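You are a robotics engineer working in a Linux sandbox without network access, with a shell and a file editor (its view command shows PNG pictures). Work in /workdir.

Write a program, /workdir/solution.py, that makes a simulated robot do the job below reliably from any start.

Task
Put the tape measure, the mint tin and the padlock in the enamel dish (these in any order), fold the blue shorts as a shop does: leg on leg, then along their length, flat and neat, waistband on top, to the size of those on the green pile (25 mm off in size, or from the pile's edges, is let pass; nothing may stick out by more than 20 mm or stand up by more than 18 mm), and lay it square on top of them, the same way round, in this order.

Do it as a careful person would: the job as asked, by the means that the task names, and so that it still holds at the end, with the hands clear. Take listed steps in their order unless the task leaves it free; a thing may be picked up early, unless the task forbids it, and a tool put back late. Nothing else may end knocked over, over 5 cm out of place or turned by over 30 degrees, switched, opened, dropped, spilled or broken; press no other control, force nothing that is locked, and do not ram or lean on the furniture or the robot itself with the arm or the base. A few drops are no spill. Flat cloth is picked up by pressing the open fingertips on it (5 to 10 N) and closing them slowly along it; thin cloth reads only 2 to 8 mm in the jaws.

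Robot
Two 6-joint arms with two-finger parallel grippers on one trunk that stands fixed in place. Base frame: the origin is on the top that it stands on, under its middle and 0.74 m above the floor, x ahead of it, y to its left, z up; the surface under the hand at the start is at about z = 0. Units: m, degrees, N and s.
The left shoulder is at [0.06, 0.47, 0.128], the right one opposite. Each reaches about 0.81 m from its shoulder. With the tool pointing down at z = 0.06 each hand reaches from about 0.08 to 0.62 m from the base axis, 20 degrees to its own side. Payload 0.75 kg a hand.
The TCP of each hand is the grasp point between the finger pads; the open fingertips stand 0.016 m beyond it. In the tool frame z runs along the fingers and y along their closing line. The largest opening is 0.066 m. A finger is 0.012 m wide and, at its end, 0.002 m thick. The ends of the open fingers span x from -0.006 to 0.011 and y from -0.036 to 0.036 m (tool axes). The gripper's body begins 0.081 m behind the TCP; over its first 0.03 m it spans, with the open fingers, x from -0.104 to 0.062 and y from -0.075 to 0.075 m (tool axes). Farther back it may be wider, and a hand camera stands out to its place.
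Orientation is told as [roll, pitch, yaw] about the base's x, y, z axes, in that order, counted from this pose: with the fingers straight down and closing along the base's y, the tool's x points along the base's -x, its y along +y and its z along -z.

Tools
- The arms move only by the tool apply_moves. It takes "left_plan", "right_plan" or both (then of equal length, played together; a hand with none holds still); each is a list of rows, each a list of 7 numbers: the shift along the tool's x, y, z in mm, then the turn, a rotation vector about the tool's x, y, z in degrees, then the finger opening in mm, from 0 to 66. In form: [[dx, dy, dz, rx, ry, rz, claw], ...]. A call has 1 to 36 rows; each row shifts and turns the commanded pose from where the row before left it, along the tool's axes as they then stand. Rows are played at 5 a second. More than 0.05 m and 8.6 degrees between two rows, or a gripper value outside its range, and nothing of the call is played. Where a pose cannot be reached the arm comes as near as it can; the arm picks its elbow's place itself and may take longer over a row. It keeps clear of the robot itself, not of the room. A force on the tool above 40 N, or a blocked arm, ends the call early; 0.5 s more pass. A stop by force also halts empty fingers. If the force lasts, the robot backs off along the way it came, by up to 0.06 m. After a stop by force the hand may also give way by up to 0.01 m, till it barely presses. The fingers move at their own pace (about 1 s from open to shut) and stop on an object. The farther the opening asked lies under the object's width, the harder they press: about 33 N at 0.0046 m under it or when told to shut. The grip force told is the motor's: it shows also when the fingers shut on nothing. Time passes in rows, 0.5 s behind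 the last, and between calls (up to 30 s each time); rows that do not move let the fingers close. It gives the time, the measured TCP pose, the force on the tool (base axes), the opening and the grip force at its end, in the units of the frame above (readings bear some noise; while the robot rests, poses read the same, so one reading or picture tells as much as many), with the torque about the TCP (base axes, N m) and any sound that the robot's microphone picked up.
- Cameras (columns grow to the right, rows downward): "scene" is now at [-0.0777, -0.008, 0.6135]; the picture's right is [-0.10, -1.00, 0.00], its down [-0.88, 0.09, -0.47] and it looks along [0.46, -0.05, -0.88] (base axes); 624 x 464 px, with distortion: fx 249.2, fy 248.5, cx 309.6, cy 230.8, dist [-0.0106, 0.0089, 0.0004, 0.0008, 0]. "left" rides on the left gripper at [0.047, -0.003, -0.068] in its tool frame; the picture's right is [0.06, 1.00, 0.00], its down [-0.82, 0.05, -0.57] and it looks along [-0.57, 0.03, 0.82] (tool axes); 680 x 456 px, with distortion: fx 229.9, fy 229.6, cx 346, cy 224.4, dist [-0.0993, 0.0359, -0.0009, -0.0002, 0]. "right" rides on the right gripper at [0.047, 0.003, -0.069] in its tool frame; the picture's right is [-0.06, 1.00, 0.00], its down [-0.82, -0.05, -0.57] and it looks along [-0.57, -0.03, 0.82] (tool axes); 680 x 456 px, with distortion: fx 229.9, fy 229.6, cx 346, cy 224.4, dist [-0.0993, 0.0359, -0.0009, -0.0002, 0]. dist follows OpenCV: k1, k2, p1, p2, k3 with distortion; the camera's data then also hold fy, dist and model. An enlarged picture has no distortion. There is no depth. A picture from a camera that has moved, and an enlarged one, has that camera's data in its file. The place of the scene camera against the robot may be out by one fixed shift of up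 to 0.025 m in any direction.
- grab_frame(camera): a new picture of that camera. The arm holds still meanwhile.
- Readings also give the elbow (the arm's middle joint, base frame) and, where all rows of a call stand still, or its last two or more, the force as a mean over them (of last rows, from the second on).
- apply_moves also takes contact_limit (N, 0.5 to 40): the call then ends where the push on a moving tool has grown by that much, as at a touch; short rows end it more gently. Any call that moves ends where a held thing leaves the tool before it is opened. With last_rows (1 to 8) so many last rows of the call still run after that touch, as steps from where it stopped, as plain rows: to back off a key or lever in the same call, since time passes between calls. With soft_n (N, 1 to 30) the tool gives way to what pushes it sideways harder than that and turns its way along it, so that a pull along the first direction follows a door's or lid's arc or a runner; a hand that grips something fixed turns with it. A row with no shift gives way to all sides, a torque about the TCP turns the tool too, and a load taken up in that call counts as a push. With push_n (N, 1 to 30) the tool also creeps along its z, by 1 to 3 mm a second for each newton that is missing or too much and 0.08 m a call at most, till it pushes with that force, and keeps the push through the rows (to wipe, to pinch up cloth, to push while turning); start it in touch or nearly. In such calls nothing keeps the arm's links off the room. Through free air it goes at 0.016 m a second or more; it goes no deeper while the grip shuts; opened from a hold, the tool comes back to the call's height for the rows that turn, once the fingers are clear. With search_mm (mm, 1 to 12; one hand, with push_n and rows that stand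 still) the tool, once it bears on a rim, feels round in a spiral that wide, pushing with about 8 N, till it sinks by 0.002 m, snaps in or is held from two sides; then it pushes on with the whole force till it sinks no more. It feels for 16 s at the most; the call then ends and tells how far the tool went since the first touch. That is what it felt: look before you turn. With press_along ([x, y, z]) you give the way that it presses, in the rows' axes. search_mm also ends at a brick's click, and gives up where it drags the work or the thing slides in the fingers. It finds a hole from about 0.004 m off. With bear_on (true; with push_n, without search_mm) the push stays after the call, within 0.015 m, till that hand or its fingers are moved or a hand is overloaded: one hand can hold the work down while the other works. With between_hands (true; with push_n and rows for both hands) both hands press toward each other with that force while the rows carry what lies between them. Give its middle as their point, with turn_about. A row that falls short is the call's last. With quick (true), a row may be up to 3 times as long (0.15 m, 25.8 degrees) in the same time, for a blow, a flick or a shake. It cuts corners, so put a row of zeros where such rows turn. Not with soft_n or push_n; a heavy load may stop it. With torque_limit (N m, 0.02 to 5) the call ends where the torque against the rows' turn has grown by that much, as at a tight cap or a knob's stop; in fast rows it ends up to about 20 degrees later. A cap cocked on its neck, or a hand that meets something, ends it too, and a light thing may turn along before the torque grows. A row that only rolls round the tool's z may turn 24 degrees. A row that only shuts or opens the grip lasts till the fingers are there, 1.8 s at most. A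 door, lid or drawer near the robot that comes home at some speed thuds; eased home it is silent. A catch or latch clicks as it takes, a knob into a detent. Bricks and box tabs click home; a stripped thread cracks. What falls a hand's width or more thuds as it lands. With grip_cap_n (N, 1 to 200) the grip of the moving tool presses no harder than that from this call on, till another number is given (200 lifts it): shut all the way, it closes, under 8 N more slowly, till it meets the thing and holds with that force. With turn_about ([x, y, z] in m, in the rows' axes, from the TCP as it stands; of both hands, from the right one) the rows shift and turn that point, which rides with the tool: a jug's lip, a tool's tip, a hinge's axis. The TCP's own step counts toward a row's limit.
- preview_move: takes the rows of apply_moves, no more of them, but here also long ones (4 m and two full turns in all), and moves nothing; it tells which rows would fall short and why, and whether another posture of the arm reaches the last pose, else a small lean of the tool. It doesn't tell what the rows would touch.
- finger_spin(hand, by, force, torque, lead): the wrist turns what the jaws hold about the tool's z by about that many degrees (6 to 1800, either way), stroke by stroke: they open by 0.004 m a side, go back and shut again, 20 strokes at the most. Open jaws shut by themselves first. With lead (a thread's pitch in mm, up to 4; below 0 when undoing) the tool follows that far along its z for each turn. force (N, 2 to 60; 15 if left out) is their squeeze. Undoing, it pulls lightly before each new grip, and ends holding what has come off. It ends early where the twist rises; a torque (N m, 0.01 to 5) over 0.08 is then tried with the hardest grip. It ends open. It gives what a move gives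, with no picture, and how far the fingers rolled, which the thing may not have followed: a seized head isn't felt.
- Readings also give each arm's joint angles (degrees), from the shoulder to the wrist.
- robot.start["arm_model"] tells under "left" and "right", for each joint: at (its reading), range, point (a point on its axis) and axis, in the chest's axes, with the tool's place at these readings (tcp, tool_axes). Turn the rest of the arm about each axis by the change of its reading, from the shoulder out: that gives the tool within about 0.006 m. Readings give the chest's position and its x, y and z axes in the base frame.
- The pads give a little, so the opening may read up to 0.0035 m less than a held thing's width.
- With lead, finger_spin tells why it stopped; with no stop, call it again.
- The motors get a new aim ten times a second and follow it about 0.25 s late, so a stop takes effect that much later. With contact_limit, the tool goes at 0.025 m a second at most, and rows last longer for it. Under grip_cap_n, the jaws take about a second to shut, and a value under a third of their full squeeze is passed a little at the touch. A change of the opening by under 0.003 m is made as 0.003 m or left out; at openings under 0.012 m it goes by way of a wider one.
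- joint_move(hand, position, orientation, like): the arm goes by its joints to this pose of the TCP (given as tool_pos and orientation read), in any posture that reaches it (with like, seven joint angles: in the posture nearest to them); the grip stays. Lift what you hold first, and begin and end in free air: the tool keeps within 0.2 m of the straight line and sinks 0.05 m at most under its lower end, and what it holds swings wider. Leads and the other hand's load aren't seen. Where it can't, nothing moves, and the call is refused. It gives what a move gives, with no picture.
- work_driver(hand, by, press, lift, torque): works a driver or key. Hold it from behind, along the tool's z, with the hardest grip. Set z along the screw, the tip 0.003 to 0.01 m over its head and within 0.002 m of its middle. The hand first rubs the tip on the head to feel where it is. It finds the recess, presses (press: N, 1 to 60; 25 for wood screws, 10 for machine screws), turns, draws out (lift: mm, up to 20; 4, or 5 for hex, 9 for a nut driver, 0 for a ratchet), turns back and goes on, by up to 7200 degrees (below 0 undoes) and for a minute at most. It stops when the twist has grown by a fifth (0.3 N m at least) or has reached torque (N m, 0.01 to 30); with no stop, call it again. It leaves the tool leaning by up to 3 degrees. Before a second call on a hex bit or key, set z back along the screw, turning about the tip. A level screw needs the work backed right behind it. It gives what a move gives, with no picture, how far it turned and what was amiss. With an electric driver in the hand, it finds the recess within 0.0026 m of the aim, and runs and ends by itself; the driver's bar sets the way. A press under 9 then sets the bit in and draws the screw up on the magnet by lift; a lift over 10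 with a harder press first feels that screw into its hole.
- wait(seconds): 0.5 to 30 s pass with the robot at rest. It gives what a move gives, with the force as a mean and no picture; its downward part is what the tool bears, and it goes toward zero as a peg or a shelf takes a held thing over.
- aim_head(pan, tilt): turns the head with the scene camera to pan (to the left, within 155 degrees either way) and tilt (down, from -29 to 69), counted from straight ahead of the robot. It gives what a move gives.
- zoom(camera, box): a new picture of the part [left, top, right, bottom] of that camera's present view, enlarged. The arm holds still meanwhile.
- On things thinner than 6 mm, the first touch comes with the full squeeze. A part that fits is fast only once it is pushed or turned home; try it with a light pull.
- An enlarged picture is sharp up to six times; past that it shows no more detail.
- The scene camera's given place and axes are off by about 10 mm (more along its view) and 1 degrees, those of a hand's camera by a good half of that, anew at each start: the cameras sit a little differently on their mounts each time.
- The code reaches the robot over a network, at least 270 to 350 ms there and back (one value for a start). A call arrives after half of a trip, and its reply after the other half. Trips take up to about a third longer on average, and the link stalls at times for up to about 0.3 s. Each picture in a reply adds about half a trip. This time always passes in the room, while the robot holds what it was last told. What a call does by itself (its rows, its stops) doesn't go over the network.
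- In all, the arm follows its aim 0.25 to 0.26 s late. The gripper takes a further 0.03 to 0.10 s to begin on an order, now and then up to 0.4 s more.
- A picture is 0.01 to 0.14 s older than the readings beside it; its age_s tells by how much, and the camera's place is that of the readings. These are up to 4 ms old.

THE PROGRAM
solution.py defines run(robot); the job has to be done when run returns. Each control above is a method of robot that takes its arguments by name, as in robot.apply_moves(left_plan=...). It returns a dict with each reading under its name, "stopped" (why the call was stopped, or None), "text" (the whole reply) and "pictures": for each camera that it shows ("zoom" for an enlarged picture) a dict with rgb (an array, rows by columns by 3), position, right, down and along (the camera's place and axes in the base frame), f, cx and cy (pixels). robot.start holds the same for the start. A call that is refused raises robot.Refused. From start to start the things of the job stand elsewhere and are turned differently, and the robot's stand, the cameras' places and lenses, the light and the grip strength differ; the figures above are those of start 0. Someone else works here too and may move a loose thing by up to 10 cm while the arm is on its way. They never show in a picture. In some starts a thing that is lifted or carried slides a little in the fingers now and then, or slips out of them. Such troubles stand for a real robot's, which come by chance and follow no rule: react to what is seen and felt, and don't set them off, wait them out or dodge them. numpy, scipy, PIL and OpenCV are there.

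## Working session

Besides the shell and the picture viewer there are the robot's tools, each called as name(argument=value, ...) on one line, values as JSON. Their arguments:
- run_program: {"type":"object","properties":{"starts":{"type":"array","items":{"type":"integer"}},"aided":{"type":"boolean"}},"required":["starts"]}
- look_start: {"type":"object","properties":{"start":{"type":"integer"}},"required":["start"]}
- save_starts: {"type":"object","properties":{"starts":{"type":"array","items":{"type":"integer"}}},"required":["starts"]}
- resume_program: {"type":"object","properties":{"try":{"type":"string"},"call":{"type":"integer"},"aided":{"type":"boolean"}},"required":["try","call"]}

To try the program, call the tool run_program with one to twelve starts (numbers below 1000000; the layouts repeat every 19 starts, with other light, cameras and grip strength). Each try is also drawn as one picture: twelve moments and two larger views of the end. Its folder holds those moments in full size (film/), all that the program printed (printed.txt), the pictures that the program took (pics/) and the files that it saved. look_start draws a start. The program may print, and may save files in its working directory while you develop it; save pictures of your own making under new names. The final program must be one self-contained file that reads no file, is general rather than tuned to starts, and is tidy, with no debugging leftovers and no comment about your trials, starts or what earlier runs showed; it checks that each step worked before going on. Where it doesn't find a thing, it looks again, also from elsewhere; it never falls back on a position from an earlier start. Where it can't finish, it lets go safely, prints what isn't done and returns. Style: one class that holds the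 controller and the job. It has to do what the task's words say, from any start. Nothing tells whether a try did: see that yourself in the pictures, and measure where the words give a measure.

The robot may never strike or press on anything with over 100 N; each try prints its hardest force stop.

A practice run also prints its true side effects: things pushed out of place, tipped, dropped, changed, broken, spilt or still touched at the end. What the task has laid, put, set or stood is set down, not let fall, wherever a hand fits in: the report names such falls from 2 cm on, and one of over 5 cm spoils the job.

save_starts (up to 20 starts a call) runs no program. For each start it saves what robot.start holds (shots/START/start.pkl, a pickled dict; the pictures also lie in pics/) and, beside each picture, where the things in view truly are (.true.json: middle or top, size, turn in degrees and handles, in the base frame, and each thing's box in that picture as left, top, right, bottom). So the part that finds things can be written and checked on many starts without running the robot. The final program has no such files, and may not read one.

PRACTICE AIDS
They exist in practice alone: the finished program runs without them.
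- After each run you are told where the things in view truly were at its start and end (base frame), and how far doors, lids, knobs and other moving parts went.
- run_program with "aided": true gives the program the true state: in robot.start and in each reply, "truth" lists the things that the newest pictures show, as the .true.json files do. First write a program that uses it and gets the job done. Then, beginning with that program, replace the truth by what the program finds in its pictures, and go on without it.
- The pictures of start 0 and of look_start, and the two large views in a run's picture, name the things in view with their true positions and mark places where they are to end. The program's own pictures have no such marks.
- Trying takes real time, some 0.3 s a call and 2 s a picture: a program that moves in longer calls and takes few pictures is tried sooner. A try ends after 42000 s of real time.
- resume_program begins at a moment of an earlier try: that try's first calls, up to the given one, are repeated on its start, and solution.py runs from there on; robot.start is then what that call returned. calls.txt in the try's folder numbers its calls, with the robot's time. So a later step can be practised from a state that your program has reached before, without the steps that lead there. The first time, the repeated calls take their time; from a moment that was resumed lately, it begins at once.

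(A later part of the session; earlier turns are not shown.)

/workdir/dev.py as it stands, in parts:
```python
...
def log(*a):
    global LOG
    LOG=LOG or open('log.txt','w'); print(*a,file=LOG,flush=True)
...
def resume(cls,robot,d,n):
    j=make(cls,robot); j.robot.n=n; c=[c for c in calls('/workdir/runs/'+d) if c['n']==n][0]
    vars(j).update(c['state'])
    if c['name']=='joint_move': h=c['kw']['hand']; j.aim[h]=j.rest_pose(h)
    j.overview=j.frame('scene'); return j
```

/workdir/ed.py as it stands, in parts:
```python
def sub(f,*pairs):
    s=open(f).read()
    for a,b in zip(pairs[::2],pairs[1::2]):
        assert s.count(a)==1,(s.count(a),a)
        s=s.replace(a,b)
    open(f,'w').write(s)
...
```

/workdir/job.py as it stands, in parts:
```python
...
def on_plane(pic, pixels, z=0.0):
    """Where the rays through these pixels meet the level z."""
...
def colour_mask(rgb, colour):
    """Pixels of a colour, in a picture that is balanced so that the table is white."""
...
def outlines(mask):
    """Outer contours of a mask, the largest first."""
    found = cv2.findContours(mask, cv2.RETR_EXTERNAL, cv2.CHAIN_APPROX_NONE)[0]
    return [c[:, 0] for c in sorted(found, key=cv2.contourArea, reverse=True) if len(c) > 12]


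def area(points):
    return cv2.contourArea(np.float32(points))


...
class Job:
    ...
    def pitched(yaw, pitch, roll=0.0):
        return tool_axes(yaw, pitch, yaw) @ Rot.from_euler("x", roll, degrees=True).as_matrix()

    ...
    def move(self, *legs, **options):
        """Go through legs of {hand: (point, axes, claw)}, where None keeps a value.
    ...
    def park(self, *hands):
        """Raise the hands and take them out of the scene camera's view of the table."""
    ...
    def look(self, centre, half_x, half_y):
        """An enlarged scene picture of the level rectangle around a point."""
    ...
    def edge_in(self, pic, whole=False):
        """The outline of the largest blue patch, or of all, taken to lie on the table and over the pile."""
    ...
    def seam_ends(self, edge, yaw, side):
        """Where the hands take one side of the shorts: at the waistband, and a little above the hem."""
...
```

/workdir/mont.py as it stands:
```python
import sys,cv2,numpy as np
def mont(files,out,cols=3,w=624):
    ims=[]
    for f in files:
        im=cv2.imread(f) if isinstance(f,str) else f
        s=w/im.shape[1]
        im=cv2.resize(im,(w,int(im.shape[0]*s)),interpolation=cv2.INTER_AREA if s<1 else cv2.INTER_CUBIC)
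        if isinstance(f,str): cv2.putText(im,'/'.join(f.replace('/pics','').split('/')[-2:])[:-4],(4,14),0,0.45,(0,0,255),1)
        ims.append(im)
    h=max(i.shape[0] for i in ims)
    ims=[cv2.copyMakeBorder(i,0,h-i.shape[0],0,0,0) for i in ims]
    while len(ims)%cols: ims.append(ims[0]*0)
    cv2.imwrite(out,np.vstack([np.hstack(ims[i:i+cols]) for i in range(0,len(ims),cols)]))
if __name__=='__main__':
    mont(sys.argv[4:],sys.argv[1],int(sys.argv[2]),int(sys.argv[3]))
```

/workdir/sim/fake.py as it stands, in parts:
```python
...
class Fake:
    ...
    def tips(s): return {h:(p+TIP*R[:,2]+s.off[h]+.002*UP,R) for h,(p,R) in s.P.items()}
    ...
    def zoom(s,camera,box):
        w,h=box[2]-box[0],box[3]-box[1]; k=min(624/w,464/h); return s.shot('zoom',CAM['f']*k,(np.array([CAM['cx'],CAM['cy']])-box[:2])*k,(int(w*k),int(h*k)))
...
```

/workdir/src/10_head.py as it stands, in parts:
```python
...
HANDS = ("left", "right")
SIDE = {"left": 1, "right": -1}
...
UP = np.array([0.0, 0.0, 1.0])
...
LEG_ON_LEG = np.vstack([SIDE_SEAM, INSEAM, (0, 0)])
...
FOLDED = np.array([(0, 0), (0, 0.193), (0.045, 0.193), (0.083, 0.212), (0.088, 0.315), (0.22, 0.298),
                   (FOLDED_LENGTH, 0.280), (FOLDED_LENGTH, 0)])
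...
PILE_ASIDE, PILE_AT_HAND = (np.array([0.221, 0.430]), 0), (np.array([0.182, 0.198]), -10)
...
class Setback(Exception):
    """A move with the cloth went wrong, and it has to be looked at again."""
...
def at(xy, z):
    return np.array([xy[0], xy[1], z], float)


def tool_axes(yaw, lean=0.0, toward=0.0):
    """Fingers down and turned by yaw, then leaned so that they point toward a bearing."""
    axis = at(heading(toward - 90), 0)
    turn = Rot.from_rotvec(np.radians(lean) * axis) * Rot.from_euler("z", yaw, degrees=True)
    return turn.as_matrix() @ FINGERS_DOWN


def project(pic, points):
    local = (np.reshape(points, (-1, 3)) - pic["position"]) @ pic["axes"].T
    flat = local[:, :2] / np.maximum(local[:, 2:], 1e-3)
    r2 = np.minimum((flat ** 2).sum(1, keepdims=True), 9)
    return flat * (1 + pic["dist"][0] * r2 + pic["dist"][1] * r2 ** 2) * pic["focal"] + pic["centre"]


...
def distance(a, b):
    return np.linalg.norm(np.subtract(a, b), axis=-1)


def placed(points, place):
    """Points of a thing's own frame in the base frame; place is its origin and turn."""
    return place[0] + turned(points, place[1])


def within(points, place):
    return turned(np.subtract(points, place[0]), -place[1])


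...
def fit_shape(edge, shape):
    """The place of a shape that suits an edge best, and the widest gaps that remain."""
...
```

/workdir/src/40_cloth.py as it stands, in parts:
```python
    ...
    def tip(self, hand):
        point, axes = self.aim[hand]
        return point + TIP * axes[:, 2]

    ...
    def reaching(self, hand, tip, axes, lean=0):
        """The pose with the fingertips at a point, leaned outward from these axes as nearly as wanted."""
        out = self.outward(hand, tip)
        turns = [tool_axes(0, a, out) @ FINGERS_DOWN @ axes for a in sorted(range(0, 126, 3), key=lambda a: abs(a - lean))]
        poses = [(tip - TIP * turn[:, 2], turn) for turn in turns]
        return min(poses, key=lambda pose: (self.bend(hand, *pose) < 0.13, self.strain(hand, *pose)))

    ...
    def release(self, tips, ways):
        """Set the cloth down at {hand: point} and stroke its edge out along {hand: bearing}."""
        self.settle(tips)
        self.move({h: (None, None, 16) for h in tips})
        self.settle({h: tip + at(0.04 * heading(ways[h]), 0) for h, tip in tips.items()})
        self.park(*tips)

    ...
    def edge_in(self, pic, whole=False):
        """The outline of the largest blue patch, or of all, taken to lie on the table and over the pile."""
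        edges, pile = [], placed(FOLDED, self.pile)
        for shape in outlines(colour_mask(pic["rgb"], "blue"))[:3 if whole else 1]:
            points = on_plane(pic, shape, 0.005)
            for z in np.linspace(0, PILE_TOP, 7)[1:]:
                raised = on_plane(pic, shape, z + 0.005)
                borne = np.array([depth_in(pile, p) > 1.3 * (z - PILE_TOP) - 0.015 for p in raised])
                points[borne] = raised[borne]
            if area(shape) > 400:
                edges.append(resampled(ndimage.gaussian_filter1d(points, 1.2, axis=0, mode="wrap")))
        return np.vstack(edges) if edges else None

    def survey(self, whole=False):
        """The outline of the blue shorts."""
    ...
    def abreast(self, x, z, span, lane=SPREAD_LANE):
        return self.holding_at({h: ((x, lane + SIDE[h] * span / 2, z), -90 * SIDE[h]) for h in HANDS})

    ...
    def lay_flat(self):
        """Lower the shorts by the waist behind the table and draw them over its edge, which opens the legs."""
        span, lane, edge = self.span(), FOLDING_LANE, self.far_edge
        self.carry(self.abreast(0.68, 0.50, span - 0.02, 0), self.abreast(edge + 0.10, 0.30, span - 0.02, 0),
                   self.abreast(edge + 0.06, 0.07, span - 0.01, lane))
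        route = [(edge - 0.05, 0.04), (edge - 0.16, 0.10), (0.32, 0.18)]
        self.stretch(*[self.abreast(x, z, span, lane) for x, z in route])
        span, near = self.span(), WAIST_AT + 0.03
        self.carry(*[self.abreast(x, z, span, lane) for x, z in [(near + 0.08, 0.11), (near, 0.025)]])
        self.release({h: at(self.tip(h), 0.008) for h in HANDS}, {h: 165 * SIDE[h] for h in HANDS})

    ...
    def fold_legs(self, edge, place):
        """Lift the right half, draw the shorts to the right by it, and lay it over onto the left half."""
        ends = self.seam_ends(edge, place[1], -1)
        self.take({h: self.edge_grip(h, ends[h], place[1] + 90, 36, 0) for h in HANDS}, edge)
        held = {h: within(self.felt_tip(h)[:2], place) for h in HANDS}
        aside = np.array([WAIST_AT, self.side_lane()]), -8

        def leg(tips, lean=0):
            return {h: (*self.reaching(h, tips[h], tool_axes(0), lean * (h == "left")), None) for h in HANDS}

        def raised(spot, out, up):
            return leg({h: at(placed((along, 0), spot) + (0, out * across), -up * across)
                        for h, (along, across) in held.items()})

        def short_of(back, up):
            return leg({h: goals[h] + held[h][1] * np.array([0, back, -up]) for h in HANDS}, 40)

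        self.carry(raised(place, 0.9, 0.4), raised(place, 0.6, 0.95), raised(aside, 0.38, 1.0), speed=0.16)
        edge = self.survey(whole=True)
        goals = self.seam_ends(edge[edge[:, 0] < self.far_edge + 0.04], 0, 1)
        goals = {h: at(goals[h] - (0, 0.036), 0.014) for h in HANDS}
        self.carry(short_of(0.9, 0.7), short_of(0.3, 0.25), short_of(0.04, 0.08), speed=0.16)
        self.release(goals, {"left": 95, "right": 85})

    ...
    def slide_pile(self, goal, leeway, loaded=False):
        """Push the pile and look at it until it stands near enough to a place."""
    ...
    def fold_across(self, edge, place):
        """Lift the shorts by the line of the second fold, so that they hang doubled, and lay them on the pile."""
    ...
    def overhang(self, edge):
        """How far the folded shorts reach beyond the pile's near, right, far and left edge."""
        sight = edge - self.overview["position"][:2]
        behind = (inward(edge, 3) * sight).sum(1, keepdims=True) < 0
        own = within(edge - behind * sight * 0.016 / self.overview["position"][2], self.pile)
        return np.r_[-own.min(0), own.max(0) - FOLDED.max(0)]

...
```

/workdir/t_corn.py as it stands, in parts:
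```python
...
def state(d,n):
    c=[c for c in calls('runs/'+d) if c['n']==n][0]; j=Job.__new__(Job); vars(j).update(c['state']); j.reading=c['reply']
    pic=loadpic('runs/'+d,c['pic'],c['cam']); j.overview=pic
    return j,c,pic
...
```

```bash
cd /workdir && cat src/10_head.py src/20_ctrl.py
```

```text
"""Put three small things in the dish, then spread, fold and stack the blue shorts."""
from collections import namedtuple
from itertools import product

import cv2
import numpy as np
from scipy import ndimage
from scipy.optimize import least_squares
from scipy.spatial import cKDTree
from scipy.spatial.transform import Rotation as Rot

HANDS = ("left", "right")
SIDE = {"left": 1, "right": -1}
OTHER = {"left": "right", "right": "left"}
SHOULDER = {h: np.array([0.06, 0.47 * SIDE[h], 0.128]) for h in HANDS}
UPPER_ARM, FOREARM, WRIST = 0.3058, 0.300, 0.200
FINGERS_DOWN = np.diag([-1.0, 1.0, -1.0])
TIP = 0.016
UP = np.array([0.0, 0.0, 1.0])
ROW_S = 0.2
REST_POSTURE = {"left": [-49, -20, 0, 110, 0, 92, -80], "right": [-11, -19, 0, 97, 0, 103, -42]}

# Colour, size (across the grip, along it, height) and corner radius.
DISH_SIZE, DISH_FLOOR = (0.160, 0.125, 0.025), 0.004
LOOKS = {
    "padlock": ("yellow", (0.036, 0.032, 0.016), 0.003),
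    "mint tin": ("mint", (0.036, 0.058, 0.018), 0.005),
    "tape measure": ("yellow", (0.046, 0.046, 0.020), 0.012),
    "dish": ("red", DISH_SIZE, 0.025),
}
# Places in the dish: along it, across it, and the direction of the grip.
SLOTS = {"padlock": (-0.016, -0.027, 90), "mint tin": (0.041, 0.0, 0), "tape measure": (-0.030, 0.024, 0)}

# Outlines of the shorts, counted from the middle of the waist: along the legs, and to the left.
LENGTH = 0.48
SIDE_SEAM = np.array([(0, 0.187), (0.045, 0.187), (0.085, 0.212), (0.16, 0.244), (0.22, 0.263),
                      (0.278, 0.278), (0.36, 0.293), (LENGTH, 0.308)])
INSEAM = np.array([(LENGTH, 0.05), (0.29, 0)])
LEG_ON_LEG = np.vstack([SIDE_SEAM, INSEAM, (0, 0)])
FLAT = np.vstack([LEG_ON_LEG[:-1], LEG_ON_LEG[-3::-1] * (1, -1)])
FOLDED_LENGTH = 0.278
FOLDED = np.array([(0, 0), (0, 0.193), (0.045, 0.193), (0.083, 0.212), (0.088, 0.315), (0.22, 0.298),
                   (FOLDED_LENGTH, 0.280), (FOLDED_LENGTH, 0)])
PILE_TOP = 0.032
EDGE_STEP = 0.004
FOLD_AT, ABOVE_HEM = 0.270, 0.045
# How far a hand follows its outer finger while they close on an edge.
CLOSING_SHIFT = 0.013
# The pile's middle, how far from there its weight rests, and the stretches of its sides that can be pushed.
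PILE_MIDDLE, PILE_SPREAD = np.array([0.139, 0.150]), 0.135
PILE_RIGHT, PILE_LEFT = np.array([(0.045, 0), (0.233, 0)]), np.array([(0.235, 0.296), (0.120, 0.311)])
# Places of the pile: clear of the spread shorts, and within reach of both hands.
PILE_ASIDE, PILE_AT_HAND = (np.array([0.221, 0.430]), 0), (np.array([0.182, 0.198]), -10)
# Where the hands end when they lay the shorts out.
NEAR, WAIST_AT, SPREAD_LANE, FOLDING_LANE = 0.135, 0.122, 0.04, 0.09
# The pull that stretches them, how fast each newton of it parts the hands, and the widest hold.
TENSION, CREEP, WIDEST = 7, 0.0056, 0.56

# Where to pinch, the hand's turn, its opening, and the side of the fingers on which the cloth lies (0 for both).
Grip = namedtuple("Grip", "point yaw opening side", defaults=[54, 0])


class Unfinished(Exception):
    """A step of the job cannot be completed."""


class Setback(Exception):
    """A move with the cloth went wrong, and it has to be looked at again."""


def unit(v):
    v = np.asarray(v, float)
    return v / max(np.linalg.norm(v), 1e-12)


def heading(degrees):
    return np.array([np.cos(np.radians(degrees)), np.sin(np.radians(degrees))])


def bearing(v):
    return np.degrees(np.arctan2(v[1], v[0]))


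def wrap(degrees, period=360):
    return (degrees + period / 2) % period - period / 2


def turned(points, degrees):
    c, s = heading(degrees)
    return np.asarray(points, float) @ np.array([[c, s], [-s, c]])


def at(xy, z):
    return np.array([xy[0], xy[1], z], float)


def tool_axes(yaw, lean=0.0, toward=0.0):
    """Fingers down and turned by yaw, then leaned so that they point toward a bearing."""
    axis = at(heading(toward - 90), 0)
    turn = Rot.from_rotvec(np.radians(lean) * axis) * Rot.from_euler("z", yaw, degrees=True)
    return turn.as_matrix() @ FINGERS_DOWN


def project(pic, points):
    local = (np.reshape(points, (-1, 3)) - pic["position"]) @ pic["axes"].T
    flat = local[:, :2] / np.maximum(local[:, 2:], 1e-3)
    r2 = np.minimum((flat ** 2).sum(1, keepdims=True), 9)
    return flat * (1 + pic["dist"][0] * r2 + pic["dist"][1] * r2 ** 2) * pic["focal"] + pic["centre"]


def on_plane(pic, pixels, z=0.0):
    """Where the rays through these pixels meet the level z."""
    bent = flat = (np.reshape(pixels, (-1, 2)) - pic["centre"]) / pic["focal"]
    for _ in range(6):
        r2 = (flat ** 2).sum(1, keepdims=True)
        flat = bent / (1 + pic["dist"][0] * r2 + pic["dist"][1] * r2 ** 2)
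    rays = np.c_[flat, np.ones(len(flat))] @ pic["axes"]
    return (pic["position"] + rays * ((z - pic["position"][2]) / rays[:, 2])[:, None])[:, :2]


def colour_mask(rgb, colour):
    """Pixels of a colour, in a picture that is balanced so that the table is white."""
    r, g, b = np.moveaxis(rgb + 0.02, -1, 0)
    rules = {
        "blue": lambda: (b > 1.33 * r) & (b > 1.12 * g),
        "red": lambda: (r > 1.7 * g) & (g < 1.45 * b),
        "yellow": lambda: (r > 1.9 * b) & (g > 1.5 * b) & (r > g),
        "mint": lambda: (g > 1.35 * r) & (g > 0.97 * b) & (b > r),
        "olive": lambda: (g > 1.17 * b) & (g > 1.02 * r) & (r > b),
        "table": lambda: (g > 0.55) & (abs(r - b) < 0.2 * g),
    }
    return cv2.morphologyEx(rules[colour]().astype(np.uint8), cv2.MORPH_OPEN, np.ones((3, 3)))


def outlines(mask):
    """Outer contours of a mask, the largest first."""
    found = cv2.findContours(mask, cv2.RETR_EXTERNAL, cv2.CHAIN_APPROX_NONE)[0]
    return [c[:, 0] for c in sorted(found, key=cv2.contourArea, reverse=True) if len(c) > 12]


def area(points):
    return cv2.contourArea(np.float32(points))


def centroid(outline):
    moments = cv2.moments(np.float32(outline) * 1000)
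    return np.array([moments["m10"], moments["m01"]]) / max(moments["m00"], 1) / 1000


def depth_in(outline, point):
    """How far a point lies inside an outline; negative outside it."""
    return cv2.pointPolygonTest(np.float32(outline), (float(point[0]), float(point[1])), True)


def distance(a, b):
    return np.linalg.norm(np.subtract(a, b), axis=-1)


def placed(points, place):
    """Points of a thing's own frame in the base frame; place is its origin and turn."""
    return place[0] + turned(points, place[1])


def within(points, place):
    return turned(np.subtract(points, place[0]), -place[1])


def resampled(outline):
    """An outline as evenly spaced points, counterclockwise."""
    closed = np.vstack([outline, outline[:1]])
    run = np.r_[0, np.cumsum(distance(closed[1:], closed[:-1]))]
    points = np.array([np.interp(np.arange(0, run[-1], EDGE_STEP), run, c) for c in closed.T]).T
    return points if cv2.contourArea(np.float32(points), True) > 0 else points[::-1]


def inward(edge, span):
    """For each point of an edge, the direction into the shape."""
    chord = np.roll(edge, -span, 0) - np.roll(edge, span, 0)
    return turned(chord / np.maximum(distance(chord, 0), 1e-9)[:, None], 90)


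def fit_shape(edge, shape):
    """The place of a shape that suits an edge best, and the widest gaps that remain."""
    model = resampled(shape)
    model_tree, edge_tree = cKDTree(model), cKDTree(edge)
    fits = []
    for yaw in (-30, 0, 30):
        place = centroid(edge) - turned(centroid(model), yaw), yaw
        for _ in range(16):
            (out, nearest), (back, seen) = model_tree.query(within(edge, place)), edge_tree.query(placed(model, place))
            gaps, own, real = np.r_[out, back], np.r_[model[nearest], model], np.r_[edge, edge[seen]]
            weight = 1 / (0.005 + gaps)
            own_mean, real_mean = weight @ own / weight.sum(), weight @ real / weight.sum()
            m = (own - own_mean).T * weight @ (real - real_mean)
            yaw = bearing((m[0, 0] + m[1, 1], m[0, 1] - m[1, 0]))
            place = real_mean - turned(own_mean, yaw), yaw
        fits.append((gaps.mean(), place, np.percentile(gaps, 97)))
    return min(fits, key=lambda fit: fit[0])[1:]


def pushed(place, spot, goal):
    """The turn of the pile once a spot of it has been pushed straight to a goal."""
    arm, step = spot - PILE_MIDDLE, goal - placed(spot, place)
    trail = (arm @ arm + PILE_SPREAD ** 2) / np.linalg.norm(arm)
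    lag = np.radians(wrap(bearing(step) - bearing(arm) - place[1]))
    return place[1] + np.degrees(lag - 2 * np.arctan(np.tan(lag / 2) * np.exp(-np.linalg.norm(step) / trail)))


class Job:
    """The controller of both arms and the job that it does."""

    def __init__(self, robot):
        self.robot = robot
        self.reading = robot.start
        self.aim = {h: self.pose(h) for h in HANDS}
        self.claw = {h: 1000 * self.width(h) for h in HANDS}
        self.camera_error = np.zeros(6)
        self.overview = None
        self.far_edge = None
        self.dish = None
        self.pile = None
        self.last_hold = None

    # ---- Arms ----

    def pose(self, hand):
        turn = Rot.from_euler("xyz", self.reading[hand + "_orientation"], degrees=True)
        return np.array(self.reading[hand + "_tool_pos"]), turn.as_matrix() @ FINGERS_DOWN

    def width(self, hand):
        return self.reading[hand + "_grip_width"]

    @staticmethod
    def outward(hand, point):
        return bearing(np.asarray(point)[:2] - SHOULDER[hand][:2])

    def natural(self, hand, point, lean=0.0):
        out = self.outward(hand, point)
        return tool_axes(out, lean, out)

    @staticmethod
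    def joints(hand, point, axes):
        """Joint angles in radians, counted from the arm stretched straight up."""
        wrist = point - WRIST * axes[:, 2] - SHOULDER[hand]
        span = np.clip(np.linalg.norm(wrist), 0.05, UPPER_ARM + FOREARM - 1e-6)
        elbow = np.pi - np.arccos((UPPER_ARM ** 2 + FOREARM ** 2 - span ** 2) / (2 * UPPER_ARM * FOREARM))
        lift = np.arctan2(np.hypot(*wrist[:2]), wrist[2]) - np.arcsin(FOREARM * np.sin(elbow) / span)
        swing = np.arctan2(wrist[1], wrist[0])
        m = Rot.from_euler("ZY", [swing, lift + elbow]).as_matrix().T @ axes
        return np.array([swing, lift, elbow, np.arctan2(m[1, 2], m[0, 2]),
                         np.arccos(np.clip(m[2, 2], -1, 1)), np.arctan2(m[2, 1], -m[2, 0])])

    @staticmethod
    def slack(hand, point, axes):
        """How much farther the arm could stretch in this pose."""
        return UPPER_ARM + FOREARM - 0.010 - np.linalg.norm(point - WRIST * axes[:, 2] - SHOULDER[hand])

    @staticmethod
    def pitched(yaw, pitch, roll=0.0):
        return tool_axes(yaw, pitch, yaw) @ Rot.from_euler("x", roll, degrees=True).as_matrix()

    def lean_to_reach(self, hand, point, yaw, most_pitch):
        """The least pitch about the closing line, and roll across it, that reach a point."""
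        leans = sorted(((pitch, roll) for pitch in range(-most_pitch, most_pitch + 1, 4) for roll in range(-20, 21, 2)),
                       key=lambda lean: abs(lean[0]) + 6 * abs(lean[1]))
        return next((lean for lean in leans if self.slack(hand, point, self.pitched(yaw, *lean)) > 0), None)

    def play(self, paths, **options):
        """Send paths of (point, axes, claw) as rows; False if the robot stopped them."""
        for first in range(0, len(next(iter(paths.values()))), 36):
            plans = {}
            for hand, path in paths.items():
                plans[hand + "_plan"] = rows = []
                for point, axes, claw in path[first:first + 36]:
                    last, last_axes = self.aim[hand]
                    turn = Rot.from_matrix(last_axes.T @ axes).as_rotvec(degrees=True)
                    row = [*(1000 * (point - last) @ last_axes), *turn, np.clip(claw, 0, 66)]
                    rows.append([float(v) for v in row])
                    self.aim[hand], self.claw[hand] = (point, axes), claw
            self.reading = self.robot.apply_moves(**plans, **options)
            if self.reading["stopped"] or "out of reach" in self.reading["text"]:
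                for hand in paths:
                    self.aim[hand] = self.pose(hand)
                return False
        return True

    def move(self, *legs, **options):
        """Go through legs of {hand: (point, axes, claw)}, where None keeps a value.

        A leg may also give its "speed" and its least number of "rows".
        """
        hands = [h for h in HANDS if any(h in leg for leg in legs)]
        state = {h: (*self.aim[h], self.claw[h]) for h in hands}
        paths = {h: [] for h in hands}
        for leg in legs:
            goal = {h: [old if new is None else np.asarray(new, float)
                        for old, new in zip(state[h], leg.get(h, [None] * 3))] for h in hands}
            turn = {h: Rot.from_matrix(goal[h][1] @ state[h][1].T).as_rotvec() for h in hands}
            rows = leg.get("rows", 1)
            for h in hands:
                rows = max(rows, np.linalg.norm(goal[h][0] - state[h][0]) / (leg.get("speed", 0.2) * ROW_S),
                           np.degrees(np.linalg.norm(turn[h])) / 7)
            for t in np.linspace(0, 1, int(np.ceil(rows)) + 1)[1:]:
                for h in hands:
                    point, axes, claw = state[h]
                    point, axes = point + t * (goal[h][0] - point), Rot.from_rotvec(t * turn[h]).as_matrix() @ axes
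                    point = point + min(self.slack(h, point, axes), 0) * unit(point - WRIST * axes[:, 2] - SHOULDER[h])
                    paths[h].append((point, axes, claw + t * (goal[h][2] - claw)))
            state = goal
        return self.play(paths, **options)

    def step(self, hand, point=None, axes=None, claw=None, **leg):
        return self.move({hand: (point, axes, claw), **leg})

    def rest_pose(self, hand):
        point = np.array([0.22, 0.66, 0.24] if hand == "left" else [0.30, -0.52, 0.30])
        return point, tool_axes(-30 * SIDE[hand])

    def leaving(self, hands):
        """The legs in which the hands let go of any cloth and rise."""
        loosen = {h: (None, None, 36) for h in hands if self.claw[h] == 0}
        rise = {h: (at(self.aim[h][0], max(self.aim[h][0][2], 0.13)), None, None) for h in hands}
        return [loosen, rise] if loosen else [rise]

    def park(self, *hands):
        """Raise the hands and take them out of the scene camera's view of the table."""
        self.move(*self.leaving(hands))
        for hand in hands:
            point, axes = self.rest_pose(hand)
            turn = Rot.from_matrix(axes @ FINGERS_DOWN).as_euler("xyz", degrees=True)
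            try:
                self.reading = self.robot.joint_move(hand=hand, position=point.tolist(), orientation=turn.tolist(),
                                                     like=REST_POSTURE[hand])
                self.aim[hand] = self.pose(hand) if self.reading["stopped"] else (point, axes)
            except self.robot.Refused:
                self.step(hand, point, axes)

    # ---- Cameras ----

    def picture(self, raw, scene=True):
        """A picture with its camera model, corrected by the calibration."""
        error = self.camera_error if scene else np.zeros(6)
        axes = np.array([raw["right"], raw["down"], raw["along"]], float)
        return {"raw": raw, "position": raw["position"] + error[:3],
                "axes": Rot.from_rotvec(error[3:]).apply(axes),
                "focal": np.array([raw["f"], raw.get("fy", raw["f"])]),
                "centre": np.array([raw["cx"], raw["cy"]]), "dist": raw.get("dist", np.zeros(5))}

    def balanced(self, pic):
        """Add the picture's colours, scaled so that the table in it is white."""
        rgb = cv2.GaussianBlur(pic["raw"]["rgb"].astype(np.float32), (0, 0), 0.8)
        sample = rgb[::3, ::3].reshape(-1, 3)
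        least = sample.min(1)
        pale = (least > 0.7 * np.percentile(least, 97)) & (sample.max(1) < 250)
        pic["rgb"] = rgb / np.maximum(np.median(sample[pale] if pale.any() else sample, axis=0), 1)
        return pic

    def frame(self, camera):
        raw = self.robot.grab_frame(camera=camera)["pictures"][camera]
        return self.balanced(self.picture(raw, camera == "scene"))

    def look(self, centre, half_x, half_y):
        """An enlarged scene picture of the level rectangle around a point."""
        corners = [np.add(centre, (a * half_x, b * half_y, 0)) for a in (-1, 1) for b in (-1, 1)]
        pixels = project(self.overview, corners)
        size = np.array(self.overview["raw"]["rgb"].shape[1::-1])
        low = np.clip(pixels.min(0), 0, size - 40)
        high = np.clip(pixels.max(0), low + 40, size)
        reply = self.robot.zoom(camera="scene", box=[int(v) for v in (*low, *high)])
        return self.balanced(self.picture(reply["pictures"]["zoom"]))

    def sight_fingertip(self, hand):
        """The picture, place and pixel of the shut fingers' outermost corner, if it shows clearly."""
        point, axes = self.pose(hand)
        pic = self.look(point, 0.10, 0.11)
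        bright = pic["rgb"].max(2)
        dark = (bright < 1.5 * np.percentile(bright, 12)).astype(np.uint8)
        shapes = outlines(cv2.morphologyEx(dark, cv2.MORPH_OPEN, np.ones((3, 3))))
        if not shapes:
            return None
        corners = np.array([point + axes @ (x, y, TIP) for x in (-0.006, 0.006) for y in (-0.002, 0.002)])
        pixels = project(pic, corners)
        along = unit(pixels.mean(0) - project(pic, point)[0])
        scale = pic["focal"][0] / np.linalg.norm(point - pic["position"])
        edge = shapes[0][np.linalg.norm(shapes[0] - pixels.mean(0), axis=1) < 0.06 * scale]
        if not len(edge):
            return None
        reach = edge @ along
        pixel = edge[reach > reach.max() - 0.0007 * scale].mean(0)
        ring = pixel + 0.010 * scale * np.array([heading(a) for a in range(0, 360, 6)])
        around = ndimage.map_coordinates(bright, ring.T[::-1], order=1, mode="nearest")
        if not 0.08 < np.mean(around < 1.8 * np.percentile(bright, 12)) < 0.36:
            return None
        return pic["raw"], corners[np.argmax(pixels @ along)], pixel

    def calibrate(self):
        """Find where the scene camera truly is, from the fingertips at known places."""
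        self.reading = self.robot.aim_head(pan=5, tilt=52)
        self.overview = self.frame("scene")
        spots = [(0.45, 0.16, 0.125, 0), (0.50, 0.42, 0.09, 0), (0.33, 0.36, 0.11, 0), (0.12, 0.17, 0.125, 38),
                 (0.40, 0.25, 0.15, 0), (0.42, 0.48, 0.12, 0), (0.14, 0.24, 0.14, 30)]
        sightings = []

        def misses(error):
            self.camera_error = error
            seen = [on_plane(self.picture(raw), pixel, p[2])[0] - p[:2] for raw, p, pixel in sightings]
            return np.r_[np.ravel(seen) / 0.003, error / 0.015]

        for count, (x, y, z, lean) in enumerate(spots, 1):
            places = {h: np.array([x, y * SIDE[h], z]) for h in HANDS}
            self.move({h: (p, self.natural(h, p, lean), 0) for h, p in places.items()})
            sightings += filter(None, [self.sight_fingertip(h) for h in HANDS])
            if count >= 4:
                fit = least_squares(misses, np.zeros(6), loss="soft_l1")
                agreeing = np.sum(np.linalg.norm(misses(fit.x)[:-6].reshape(-1, 2), axis=1) < 2.5)
                if agreeing >= 7:
                    break
        if agreeing < 4:
            raise Unfinished("the scene camera could not be calibrated")
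        self.park(*HANDS)
        self.overview = self.frame("scene")
        self.far_edge = self.find_far_edge()

    def find_far_edge(self):
        xs, ys = np.arange(0.45, 0.85, 0.002), np.arange(-0.45, 0.6, 0.02)
        pixels = project(self.overview, [(x, y, 0) for x in xs for y in ys])
        pale = ndimage.map_coordinates(self.overview["rgb"].min(2), pixels.T[::-1], order=1, mode="nearest")
        profile = np.percentile(pale.reshape(len(xs), -1), 70, axis=1)
        return xs[np.argmin(np.gradient(ndimage.gaussian_filter1d(profile, 2)))]
```

```bash
cd /workdir && cat dev.py lab4.py t_corn.py show.sh ed.py; ls runs | tail -8
```

```text
"""dev wrapper: logs calls, truth and method results"""
import sys, time, pickle, numpy as np, functools, traceback, os
np.set_printoptions(precision=4,suppress=True,linewidth=220,legacy='1.25')
from job import *
class Spy:
    def __init__(s,robot):
        s._r=robot; s.Refused=robot.Refused; s.start=robot.start; s.t0=time.time(); s.n=0; s.truth={}; s.f=open('calls.pkl','wb'); s.job=None; s.t=0
        s._truth(s.start)
    def _truth(s,r):
        for t in r.get('truth',[]):
            if t['name']!='folded green shorts' or t['centre'][2]>.016: s.truth[t['name']]=t
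    def __getattr__(s,name):
        def call(**kw):
            r=getattr(s._r,name)(**kw); s.n+=1; s._truth(r); s.t=r.get('time',s.t)
            pics=sorted(p for p in os.listdir('pics') if p.endswith('png')) if r['pictures'] else []
            pickle.dump(dict(n=s.n,name=name,kw=kw,reply={k:v for k,v in r.items() if k!='pictures'},aim=dict(s.job.aim),state={k:v for k,v in vars(s.job).items() if k not in("robot","reading","overview")},pic=pics[-1] if pics else None,cam=s.job.camera_error),s.f); s.f.flush()
            who=[f.name for f in traceback.extract_stack() if f.filename.endswith(('job.py','solution.py')) and f.name not in('move','play','step','look','frame')][-1]
            if name=='apply_moves':
                for h in HANDS:
                    if h+'_plan' in kw:
                        p=np.array(r[h+'_tool_pos'])
                        log(f"#{s.n} {r['time']:.1f}|{time.time()-s.t0:.0f} {who} {h[0]} p={np.round(p,3)} e={np.round((p-s.job.aim[h][0])*1000)} F={r[h+'_contact_force']} w={r[h+'_grip_width']*1000:.1f}",r['stopped'] or '')
            elif pics:
                t=s.truth.get('blue shorts'); s.pic=pics[-1]
                log(f"#{s.n} {who} {pics[-1]}",(t['own_corners'],t['neck'],t['lies_open'],t['top_z']) if t and t['top_z']!=.089 else '')
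            return r
        return call
LOG=None
def log(*a):
    global LOG
    LOG=LOG or open('log.txt','w'); print(*a,file=LOG,flush=True)
def trace(cls,*names):
    for n in names:
        def w(f,n=n):
            @functools.wraps(f)
            def g(self,*a,**k):
                r=f(self,*a,**k); log('  >',n,[x for x in a if isinstance(x,str)],str(r)[:300].replace('\n',' ')); return r
            return g
        setattr(cls,n,w(getattr(cls,n)))
def make(cls,robot):
    spy=Spy(robot); j=cls(spy); spy.job=j; j.start_no=int(os.getcwd().split('start')[-1].split('_')[0]); return j
def calls(d):
    out=[]
    with open(d+'/calls.pkl','rb') as f:
        while True:
            try: out.append(pickle.load(f))
            except EOFError: return out
def resume(cls,robot,d,n):
    j=make(cls,robot); j.robot.n=n; c=[c for c in calls('/workdir/runs/'+d) if c['n']==n][0]
    vars(j).update(c['state'])
    if c['name']=='joint_move': h=c['kw']['hand']; j.aim[h]=j.rest_pose(h)
    j.overview=j.frame('scene'); return j
import sys; sys.path.insert(0,'/workdir')
from dev import *
class Dev(Job):
    film=False
    def carry(s,*a,**k):
        try: super().carry(*a,**k)
        finally:
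            if s.film: hs=[h for h in HANDS if h in a[0]]; m=np.mean([s.tip(h) for h in hs],0); s.look(m-(0,0,m[2]/2),.27,.28)
    def profile(s):
        P={'left':at(placed((.20,.44),s.pile),.05),'right':at(placed((.18,-.16),s.pile),.055)}
        for h in HANDS:
            s.move({h:(P[h]+.1*UP,s.pitched(s.pile[1]-90*SIDE[h],40),66)},{h:(P[h],None,None)})
            s.robot.zoom(camera=h,box=[216,230,476,404]); s.park(h)
    def lab(s):
        s.spread(s.survey()); s.film=True
        edge=s.survey(); place,m=fit_shape(edge,FLAT); log('== fit',place,m,area(edge)/area(FLAT))
        if m>.05: return
        s.fold_legs(edge,place)
        edge=s.survey(); place,m=fit_shape(edge,LEG_ON_LEG); log('== fit',place,m,area(edge)/area(LEG_ON_LEG))
        if m>.045: return
        s.slide_pile(PILE_AT_HAND,.025); log('pile',s.pile)
        s.fold_across(edge,place)
        edge=s.survey(); log('== fit',fit_shape(edge,FOLDED),s.overhang(edge))
        s.profile()
def run(robot):
    try: resume(Dev,robot,'015_start62',102).lab()
    except Exception: log(traceback.format_exc()); print(traceback.format_exc()[-300:])
"""t_corn.py DIR#CALL[@z] ...: top views with the found outline, true corners and the pile template"""
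import sys
from dev import *
from vw import loadpic,top
from mont import mont
def state(d,n):
    c=[c for c in calls('runs/'+d) if c['n']==n][0]; j=Job.__new__(Job); vars(j).update(c['state']); j.reading=c['reply']
    pic=loadpic('runs/'+d,c['pic'],c['cam']); j.overview=pic
    return j,c,pic
if __name__=='__main__':
  ims=[]
  for a in sys.argv[1:]:
    b,z=(a+'@0').split('@')[:2]; d,n=b.split('#'); j,c,pic=state(d,int(n)); edge=j.edge_in(pic)
    t=[t for t in c['reply'].get('truth',[]) if 'blue' in t['name']]
    y1=(edge[:,1].max()+edge[:,1].min())/2+.35
    im=top(pic,.1,.65,y1-.7,y1,z=float(z),gain=1.3); px=lambda p:(int((y1-p[1])*1000),int((.65-p[0])*1000))
    cv2.polylines(im,[np.array([px(p) for p in placed(FOLDED,j.pile)])],True,(0,255,0),1)
    for p in (t[0]['corners'] if t else []): cv2.circle(im,px(p),5,(0,0,255),1)
    for p in (t[0]['own_corners']+[t[0]['neck']] if t else []): cv2.circle(im,px(p),3,(0,255,255),-1)
    cv2.putText(im,a,(4,40),0,.6,(0,0,255),2); ims.append(im)
  mont(ims,'v/a.png',min(len(ims),3),640)
# show.sh [DIR]: log and close-ups of a lab run
export OMP_NUM_THREADS=1; date; d=${1:-$(ls -d runs/0* | tail -1)}; r=${d#runs/}; s=${d##*start}
grep -vE "park|scene.png" $d/log.txt | sed -E 's/ +/ /g; s/array//g' | cut -c1-190
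python pick.py v/a.png ${C:-4} ${W:-480} ${r%%_*} $(grep -E "^#[0-9]+ \w+ [0-9]+_(zoom|left|right).png" $d/log.txt | sed -E "s/^#([0-9]+).*/$s#\1/")
def sub(f,*pairs):
    s=open(f).read()
    for a,b in zip(pairs[::2],pairs[1::2]):
        assert s.count(a)==1,(s.count(a),a)
        s=s.replace(a,b)
    open(f,'w').write(s)
def between(f,a,b,new):
    s=open(f).read(); i=s.index(a); k=s.index(b,i+1) if b else len(s)
    open(f,'w').write(s[:i]+new+s[k:])
026_start4
026_start5
026_start7
027_start62
028_start62
029_start62
030_start62
031_start62
```

```bash
cd /workdir && export OMP_NUM_THREADS=1 && cat > t_w.py <<'E'
from t_corn import *
j,c,pic=state('031_start62',127)
for sh in outlines(colour_mask(pic['rgb'],'blue'))[:4]:
    p=on_plane(pic,sh,.005); print(area(sh),p.min(0),p.max(0))
e=j.edge_in(pic,True)
print(j.seam_ends(e[e[:,0]<j.far_edge+.04],0,1))
im=cv2.cvtColor(pic['raw']['rgb'],cv2.COLOR_RGB2BGR).copy()
cv2.drawContours(im,outlines(colour_mask(pic['rgb'],'blue'))[:4],-1,(0,0,255),1)
cv2.imwrite('v/a.png',im)
E
python t_w.py; grep -vE "park" runs/031_start62/log.txt | sed -E 's/ +/ /g; s/array//g' | cut -c1-170 | tail -42
```

```text
23660.0 [ 0.321  -0.6346] [1.0919 0.1602]
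6740.0 [ 0.1245 -0.2536] [0.2465 0.0472]
683.5 [-0.0912 -0.0214] [-0.0091  0.0007]
409.0 [ 0.1709 -0.3238] [ 0.2082 -0.2601]
{'left': array([-0.0768, -0.0025]), 'right': array([0.5207, 0.1511])}
#112 214.9|447 carry l p=[0.315 0.268 0.193] e=[-5. 2. -3.] F=[3.2, -13.9, -0.4] w=2.8 
#112 214.9|447 carry r p=[ 0.312 -0.087 0.187] e=[-8. -1. -9.] F=[3.3, 17.0, -0.2] w=4.3 
#113 217.0|493 carry l p=[0.15 0.268 0.052] e=[-2. -4. 11.] F=[1.5, -15.7, 2.4] w=2.8 
#113 217.0|493 carry r p=[ 0.15 -0.092 0.054] e=[-2. -0. 13.] F=[0.7, 17.0, 0.7] w=4.3 
#114 218.3|517 settle l p=[0.15 0.269 0.024] e=[-4. -6. 12.] F=[-0.9, -17.5, 3.2] w=2.8 
#114 218.3|517 settle r p=[ 0.151 -0.09 0.024] e=[-4. 1. 13.] F=[0.0, 16.0, 2.8] w=4.3 
#115 224.3|620 release l p=[0.149 0.288 0.017] e=[-4. 12. 4.] F=[-0.3, -2.1, 4.5] w=15.8 
#115 224.3|620 release r p=[ 0.152 -0.104 0.016] e=[ -2. -13. 5.] F=[-0.7, 2.9, 5.7] w=16.4 
#116 226.3|672 settle l p=[0.116 0.285 0.022] e=[-1. 14. 1.] F=[1.8, -2.4, -1.4] w=15.8 
#116 226.3|672 settle r p=[ 0.119 -0.105 0.016] e=[ 4. -16. -3.] F=[2.2, 4.0, 0.1] w=15.8 
#120 survey 151_scene.png ([[0.562, -0.233, 0.009], [0.582, 0.339, 0.004], [0.112, 0.254, 0.012], [0.106, -0.103, 0.015]], [0.099, 0.076, 0.002], 0.95, 0.026)
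#121 survey 152_zoom.png ([[0.562, -0.233, 0.009], [0.582, 0.339, 0.004], [0.112, 0.254, 0.012], [0.106, -0.103, 0.015]], [0.099, 0.076, 0.002], 0.95, 0.026)
== fit (([0.0991, 0.0665]), -1.161329727138975) 0.01622980022370333 0.9560009987324006
#122 240.6|753 pinch l p=[ 0.114 -0.107 0.022] e=[-5. 1. 4.] F=[-1.1, -2.3, 11.1] w=36.3 
#122 240.6|753 pinch r p=[ 0.529 -0.23 0.016] e=[-2. -3. -3.] F=[-1.3, -1.7, 10.3] w=36.3 
#123 242.5|787 pinch l p=[ 0.116 -0.096 0.023] e=[-3. -1. 4.] F=[-0.6, -6.8, 8.6] w=6.5 
#123 242.5|787 pinch r p=[ 0.532 -0.221 0.019] e=[ 1. -7. -1.] F=[-4.8, -4.9, 7.2] w=1.5 
#124 247.1|886 carry l p=[ 0.15 -0.235 0.155] e=[ 4. 7. -16.] F=[-1.1, 8.9, -1.5] w=4.7 
#124 247.1|886 carry r p=[ 0.554 -0.355 0.278] e=[ 1. 2. -14.] F=[-3.7, 1.0, -3.9] w=1.5 
#125 carry 157_zoom.png ([[0.585, -0.358, 0.27], [0.562, 0.15, 0.004], [0.122, 0.0, 0.012], [0.141, -0.24, 0.153]], [0.127, -0.177, 0.002], 0.73, 0.271)
#126 survey 158_scene.png ([[0.585, -0.358, 0.27], [0.562, 0.15, 0.004], [0.122, 0.0, 0.012], [0.141, -0.24, 0.153]], [0.127, -0.177, 0.002], 0.72, 0.271)
#127 survey 159_zoom.png ([[0.585, -0.358, 0.27], [0.562, 0.15, 0.004], [0.122, 0.0, 0.012], [0.141, -0.24, 0.153]], [0.127, -0.177, 0.002], 0.72, 0.271)
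#128 251.3|974 carry l p=[ 0.037 -0.194 0.128] e=[ 112. -157. 87.] F=[9.7, -7.3, 0.9] w=4.7 
#128 251.3|974 carry r p=[ 0.507 -0.155 0.221] e=[ -7. -250. 173.] F=[-14.3, -4.6, -4.2] w=1.5 
#129 carry 161_zoom.png ([[0.533, -0.15, 0.194], [0.57, 0.069, 0.004], [0.095, 0.06, 0.012], [0.027, -0.198, 0.125]], [0.05, -0.109, 0.002], 0.62, 0.21)
Traceback (most recent call last):
 File "solution.py", line 26, in run
 try: resume(Dev,robot,'015_start62',102).lab()
 ~~~~~~~~~~~~~~~~~~~~~~~~~~~~~~~~~~~~~~~^^
 File "solution.py", line 18, in lab
 s.fold_legs(edge,place)
 ~~~~~~~~~~~^^^^^^^^^^^^
 File "/workdir/job.py", line 993, in fold_legs
 self.carry(short_of(0.9, 0.7), short_of(0.3, 0.25), short_of(0.04, 0.08), speed=0.16)
 ~~~~~~~~~~^^^^^^^^^^^^^^^^^^^^^^^^^^^^^^^^^^^^^^^^^^^^^^^^^^^^^^^^^^^^^^^^^^^^^^^^^^^
 File "solution.py", line 6, in carry
 try: super().carry(*a,**k)
 ~~~~~~~~~~~~~^^^^^^^^
 File "/workdir/job.py", line 663, in carry
 raise Setback(self.reading["stopped"] or "an arm fell short")
job.Setback: an arm fell short
```

View /workdir/v/a.png

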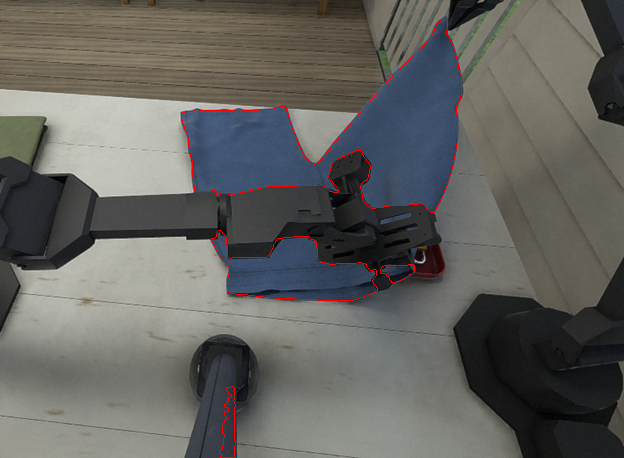

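```bash
cd /workdir && export OMP_NUM_THREADS=1 && cat > e1.py <<'E'
from ed import *
sub('src/10_head.py','''REST_POSTURE = {''','''# The part of the table that the camera's own post hides.
POST = [(0.06, 0.05, 0), (0.06, -0.05, 0), (-0.14, -0.10, 0), (-0.14, 0.10, 0)]
REST_POSTURE = {''')
sub('src/40_cloth.py','''        for shape in outlines(colour_mask(pic["rgb"], "blue"))[:3 if whole else 1]:
''','''        mask = cv2.fillPoly(colour_mask(pic["rgb"], "blue"), [np.int32(project(pic, POST))], 0)
        for shape in outlines(mask)[:3 if whole else 1]:
''','''        goals = {h: at(goals[h] - (0, 0.036), 0.014) for h in HANDS}
''','''        if any(distance(goals[h], placed(held[h] * (1, -1), aside)) > 0.12 for h in HANDS):
            raise Setback("the left half does not lie as expected")
        goals = {h: at(goals[h] - (0, 0.036), 0.014) for h in HANDS}
''','''        self.carry(*[self.abreast(x, z, span, lane) for x, z in [(near + 0.08, 0.11), (near, 0.025)]])
''','''        self.carry(self.abreast(near + 0.08, 0.11, span, lane), self.abreast(near, 0.025, span - 0.012, lane))
''')
E
python e1.py && sh build.sh && python t_w.py && cat > lab5.py <<'E'
import sys; sys.path.insert(0,'/workdir')
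from dev import *
class Dev(Job):
    film=True
    def carry(s,*a,**k):
        try: super().carry(*a,**k)
        finally:
            if s.film: hs=[h for h in HANDS if h in a[0]]; m=np.mean([s.tip(h) for h in hs],0); s.look(m-(0,0,m[2]/2),.27,.28)
    def profile(s):
        P={'left':at(placed((.20,.44),s.pile),.05),'right':at(placed((.18,-.16),s.pile),.055)}
        for h in HANDS:
            s.move({h:(P[h]+.1*UP,s.pitched(s.pile[1]-90*SIDE[h],40),66)},{h:(P[h],None,None)})
            s.robot.zoom(camera=h,box=[216,230,476,404]); s.park(h)
    def lab(self):
        s=self
        place=(np.array([0.0991, 0.0665]), -1.16)
        held={'left':within((0.116,-0.096),place),'right':within((0.532,-0.221),place)}
        def leg(tips, lean=0):
            return {h: (*self.reaching(h, tips[h], tool_axes(0), lean * (h == "left")), None) for h in HANDS}
        def short_of(back, up):
            return leg({h: goals[h] + held[h][1] * np.array([0, back, -up]) for h in HANDS}, 40)
        edge = self.survey(whole=True)
        goals = self.seam_ends(edge[edge[:, 0] < self.far_edge + 0.04], 0, 1); log(goals)
        goals = {h: at(goals[h] - (0, 0.036), 0.014) for h in HANDS}
        self.carry(short_of(0.9, 0.7), short_of(0.3, 0.25), short_of(0.04, 0.08), speed=0.16)
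        self.release(goals, {"left": 95, "right": 85})
        edge=s.survey(); place,m=fit_shape(edge,LEG_ON_LEG); log('== fit',place,m,area(edge)/area(LEG_ON_LEG))
        if m>.055: return
        s.slide_pile(PILE_AT_HAND,.025); log('pile',s.pile)
        s.fold_across(edge,place)
        edge=s.survey(); log('== fit',fit_shape(edge,FOLDED),s.overhang(edge))
        s.profile()
def run(robot):
    try: resume(Dev,robot,'031_start62',125).lab()
    except Exception: log(traceback.format_exc()); print(traceback.format_exc()[-300:])
E
cp lab5.py solution.py; python -c "import solution"; grep -E "zoom" runs/019_start62/log.txt | tail -2; sed -n '120,128p' runs/031_start62/calls.txt | cut -c1-100
```

```text
23660.0 [ 0.321  -0.6346] [1.0919 0.1602]
6740.0 [ 0.1245 -0.2536] [0.2465 0.0472]
683.5 [-0.0912 -0.0214] [-0.0091  0.0007]
409.0 [ 0.1709 -0.3238] [ 0.2082 -0.2601]
{'left': array([0.1401, 0.0032]), 'right': array([0.5207, 0.1511])}
#131 carry 164_zoom.png ([[0.38, 0.53, 0.036], [0.356, 0.516, 0.054], [0.251, 0.407, 0.007], [0.249, 0.412, 0.022]], [0.214, 0.246, 0.01], 0.29, 0.078)
#139 survey 173_zoom.png ([[0.384, 0.527, 0.036], [0.365, 0.514, 0.055], [0.251, 0.407, 0.008], [0.257, 0.415, 0.022]], [0.216, 0.248, 0.015], 0.3, 0.069)
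120 234.7 s grab_frame
121 235.3 s zoom
122 240.6 s apply_moves
123 242.5 s apply_moves
124 247.1 s apply_moves
125 247.5 s zoom
126 248.1 s grab_frame
127 248.7 s zoom
128 251.3 s apply_moves
```

resume_program(try="031_start62", call=125, aided=true)

```text
start 62: the program ran to its end; ended at 334 s after 45 calls; force stops 0; side effects: line pairs was pushed out of place; picture: runs/032_start62/film.png
truly, at the start (base frame, m): tape measure middle [0.393, -0.428, 0.01], turned -7.0 degrees; pocket dish top [0.26, -0.31, 0.004], turned 90.0 degrees; mint tin middle [0.418, -0.257, 0.009], turned 69.0 degrees; padlock middle [0.484, -0.143, 0.008], turned 164.0 degrees; blue shorts middle [0.337, 0.089, 0.029], its own corners (two of the hem, then the upper outer ends) [[0.417, 0.039, 0.008], [0.41, 0.156, 0.001], [0.26, 0.098, 0.002], [0.379, -0.001, 0.005]], the middle of its top edge [0.273, -0.007, 0.002], 20% lying open; folded green shorts middle [0.335, 0.604, 0.024], turned 98.0 degrees; folded green shorts middle [0.34, 0.613, 0.008], turned 95.0 degrees; enamel dish middle [0.26, -0.31, 0.013], turned 90.0 degrees
truly, at the end (base frame, m): tape measure middle [0.229, -0.283, 0.014], turned 90.0 degrees; pocket dish top [0.26, -0.31, 0.004], turned 90.0 degrees; mint tin middle [0.302, -0.308, 0.013], turned 87.0 degrees; padlock middle [0.232, -0.334, 0.012], turned 87.0 degrees; blue shorts middle [0.331, 0.288, 0.042], its own corners (two of the hem, then the upper outer ends) [[0.312, 0.438, 0.033], [0.341, 0.489, 0.039], [0.179, 0.376, 0.018], [0.167, 0.309, 0.045]], the middle of its top edge [0.212, 0.199, 0.034], 33% lying open; enamel dish middle [0.26, -0.31, 0.013], turned 90.0 degrees; folded green shorts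 middle [0.34, 0.323, 0.024], turned 81.0 degrees; folded green shorts middle [0.345, 0.326, 0.008], turned 78.0 degrees
```

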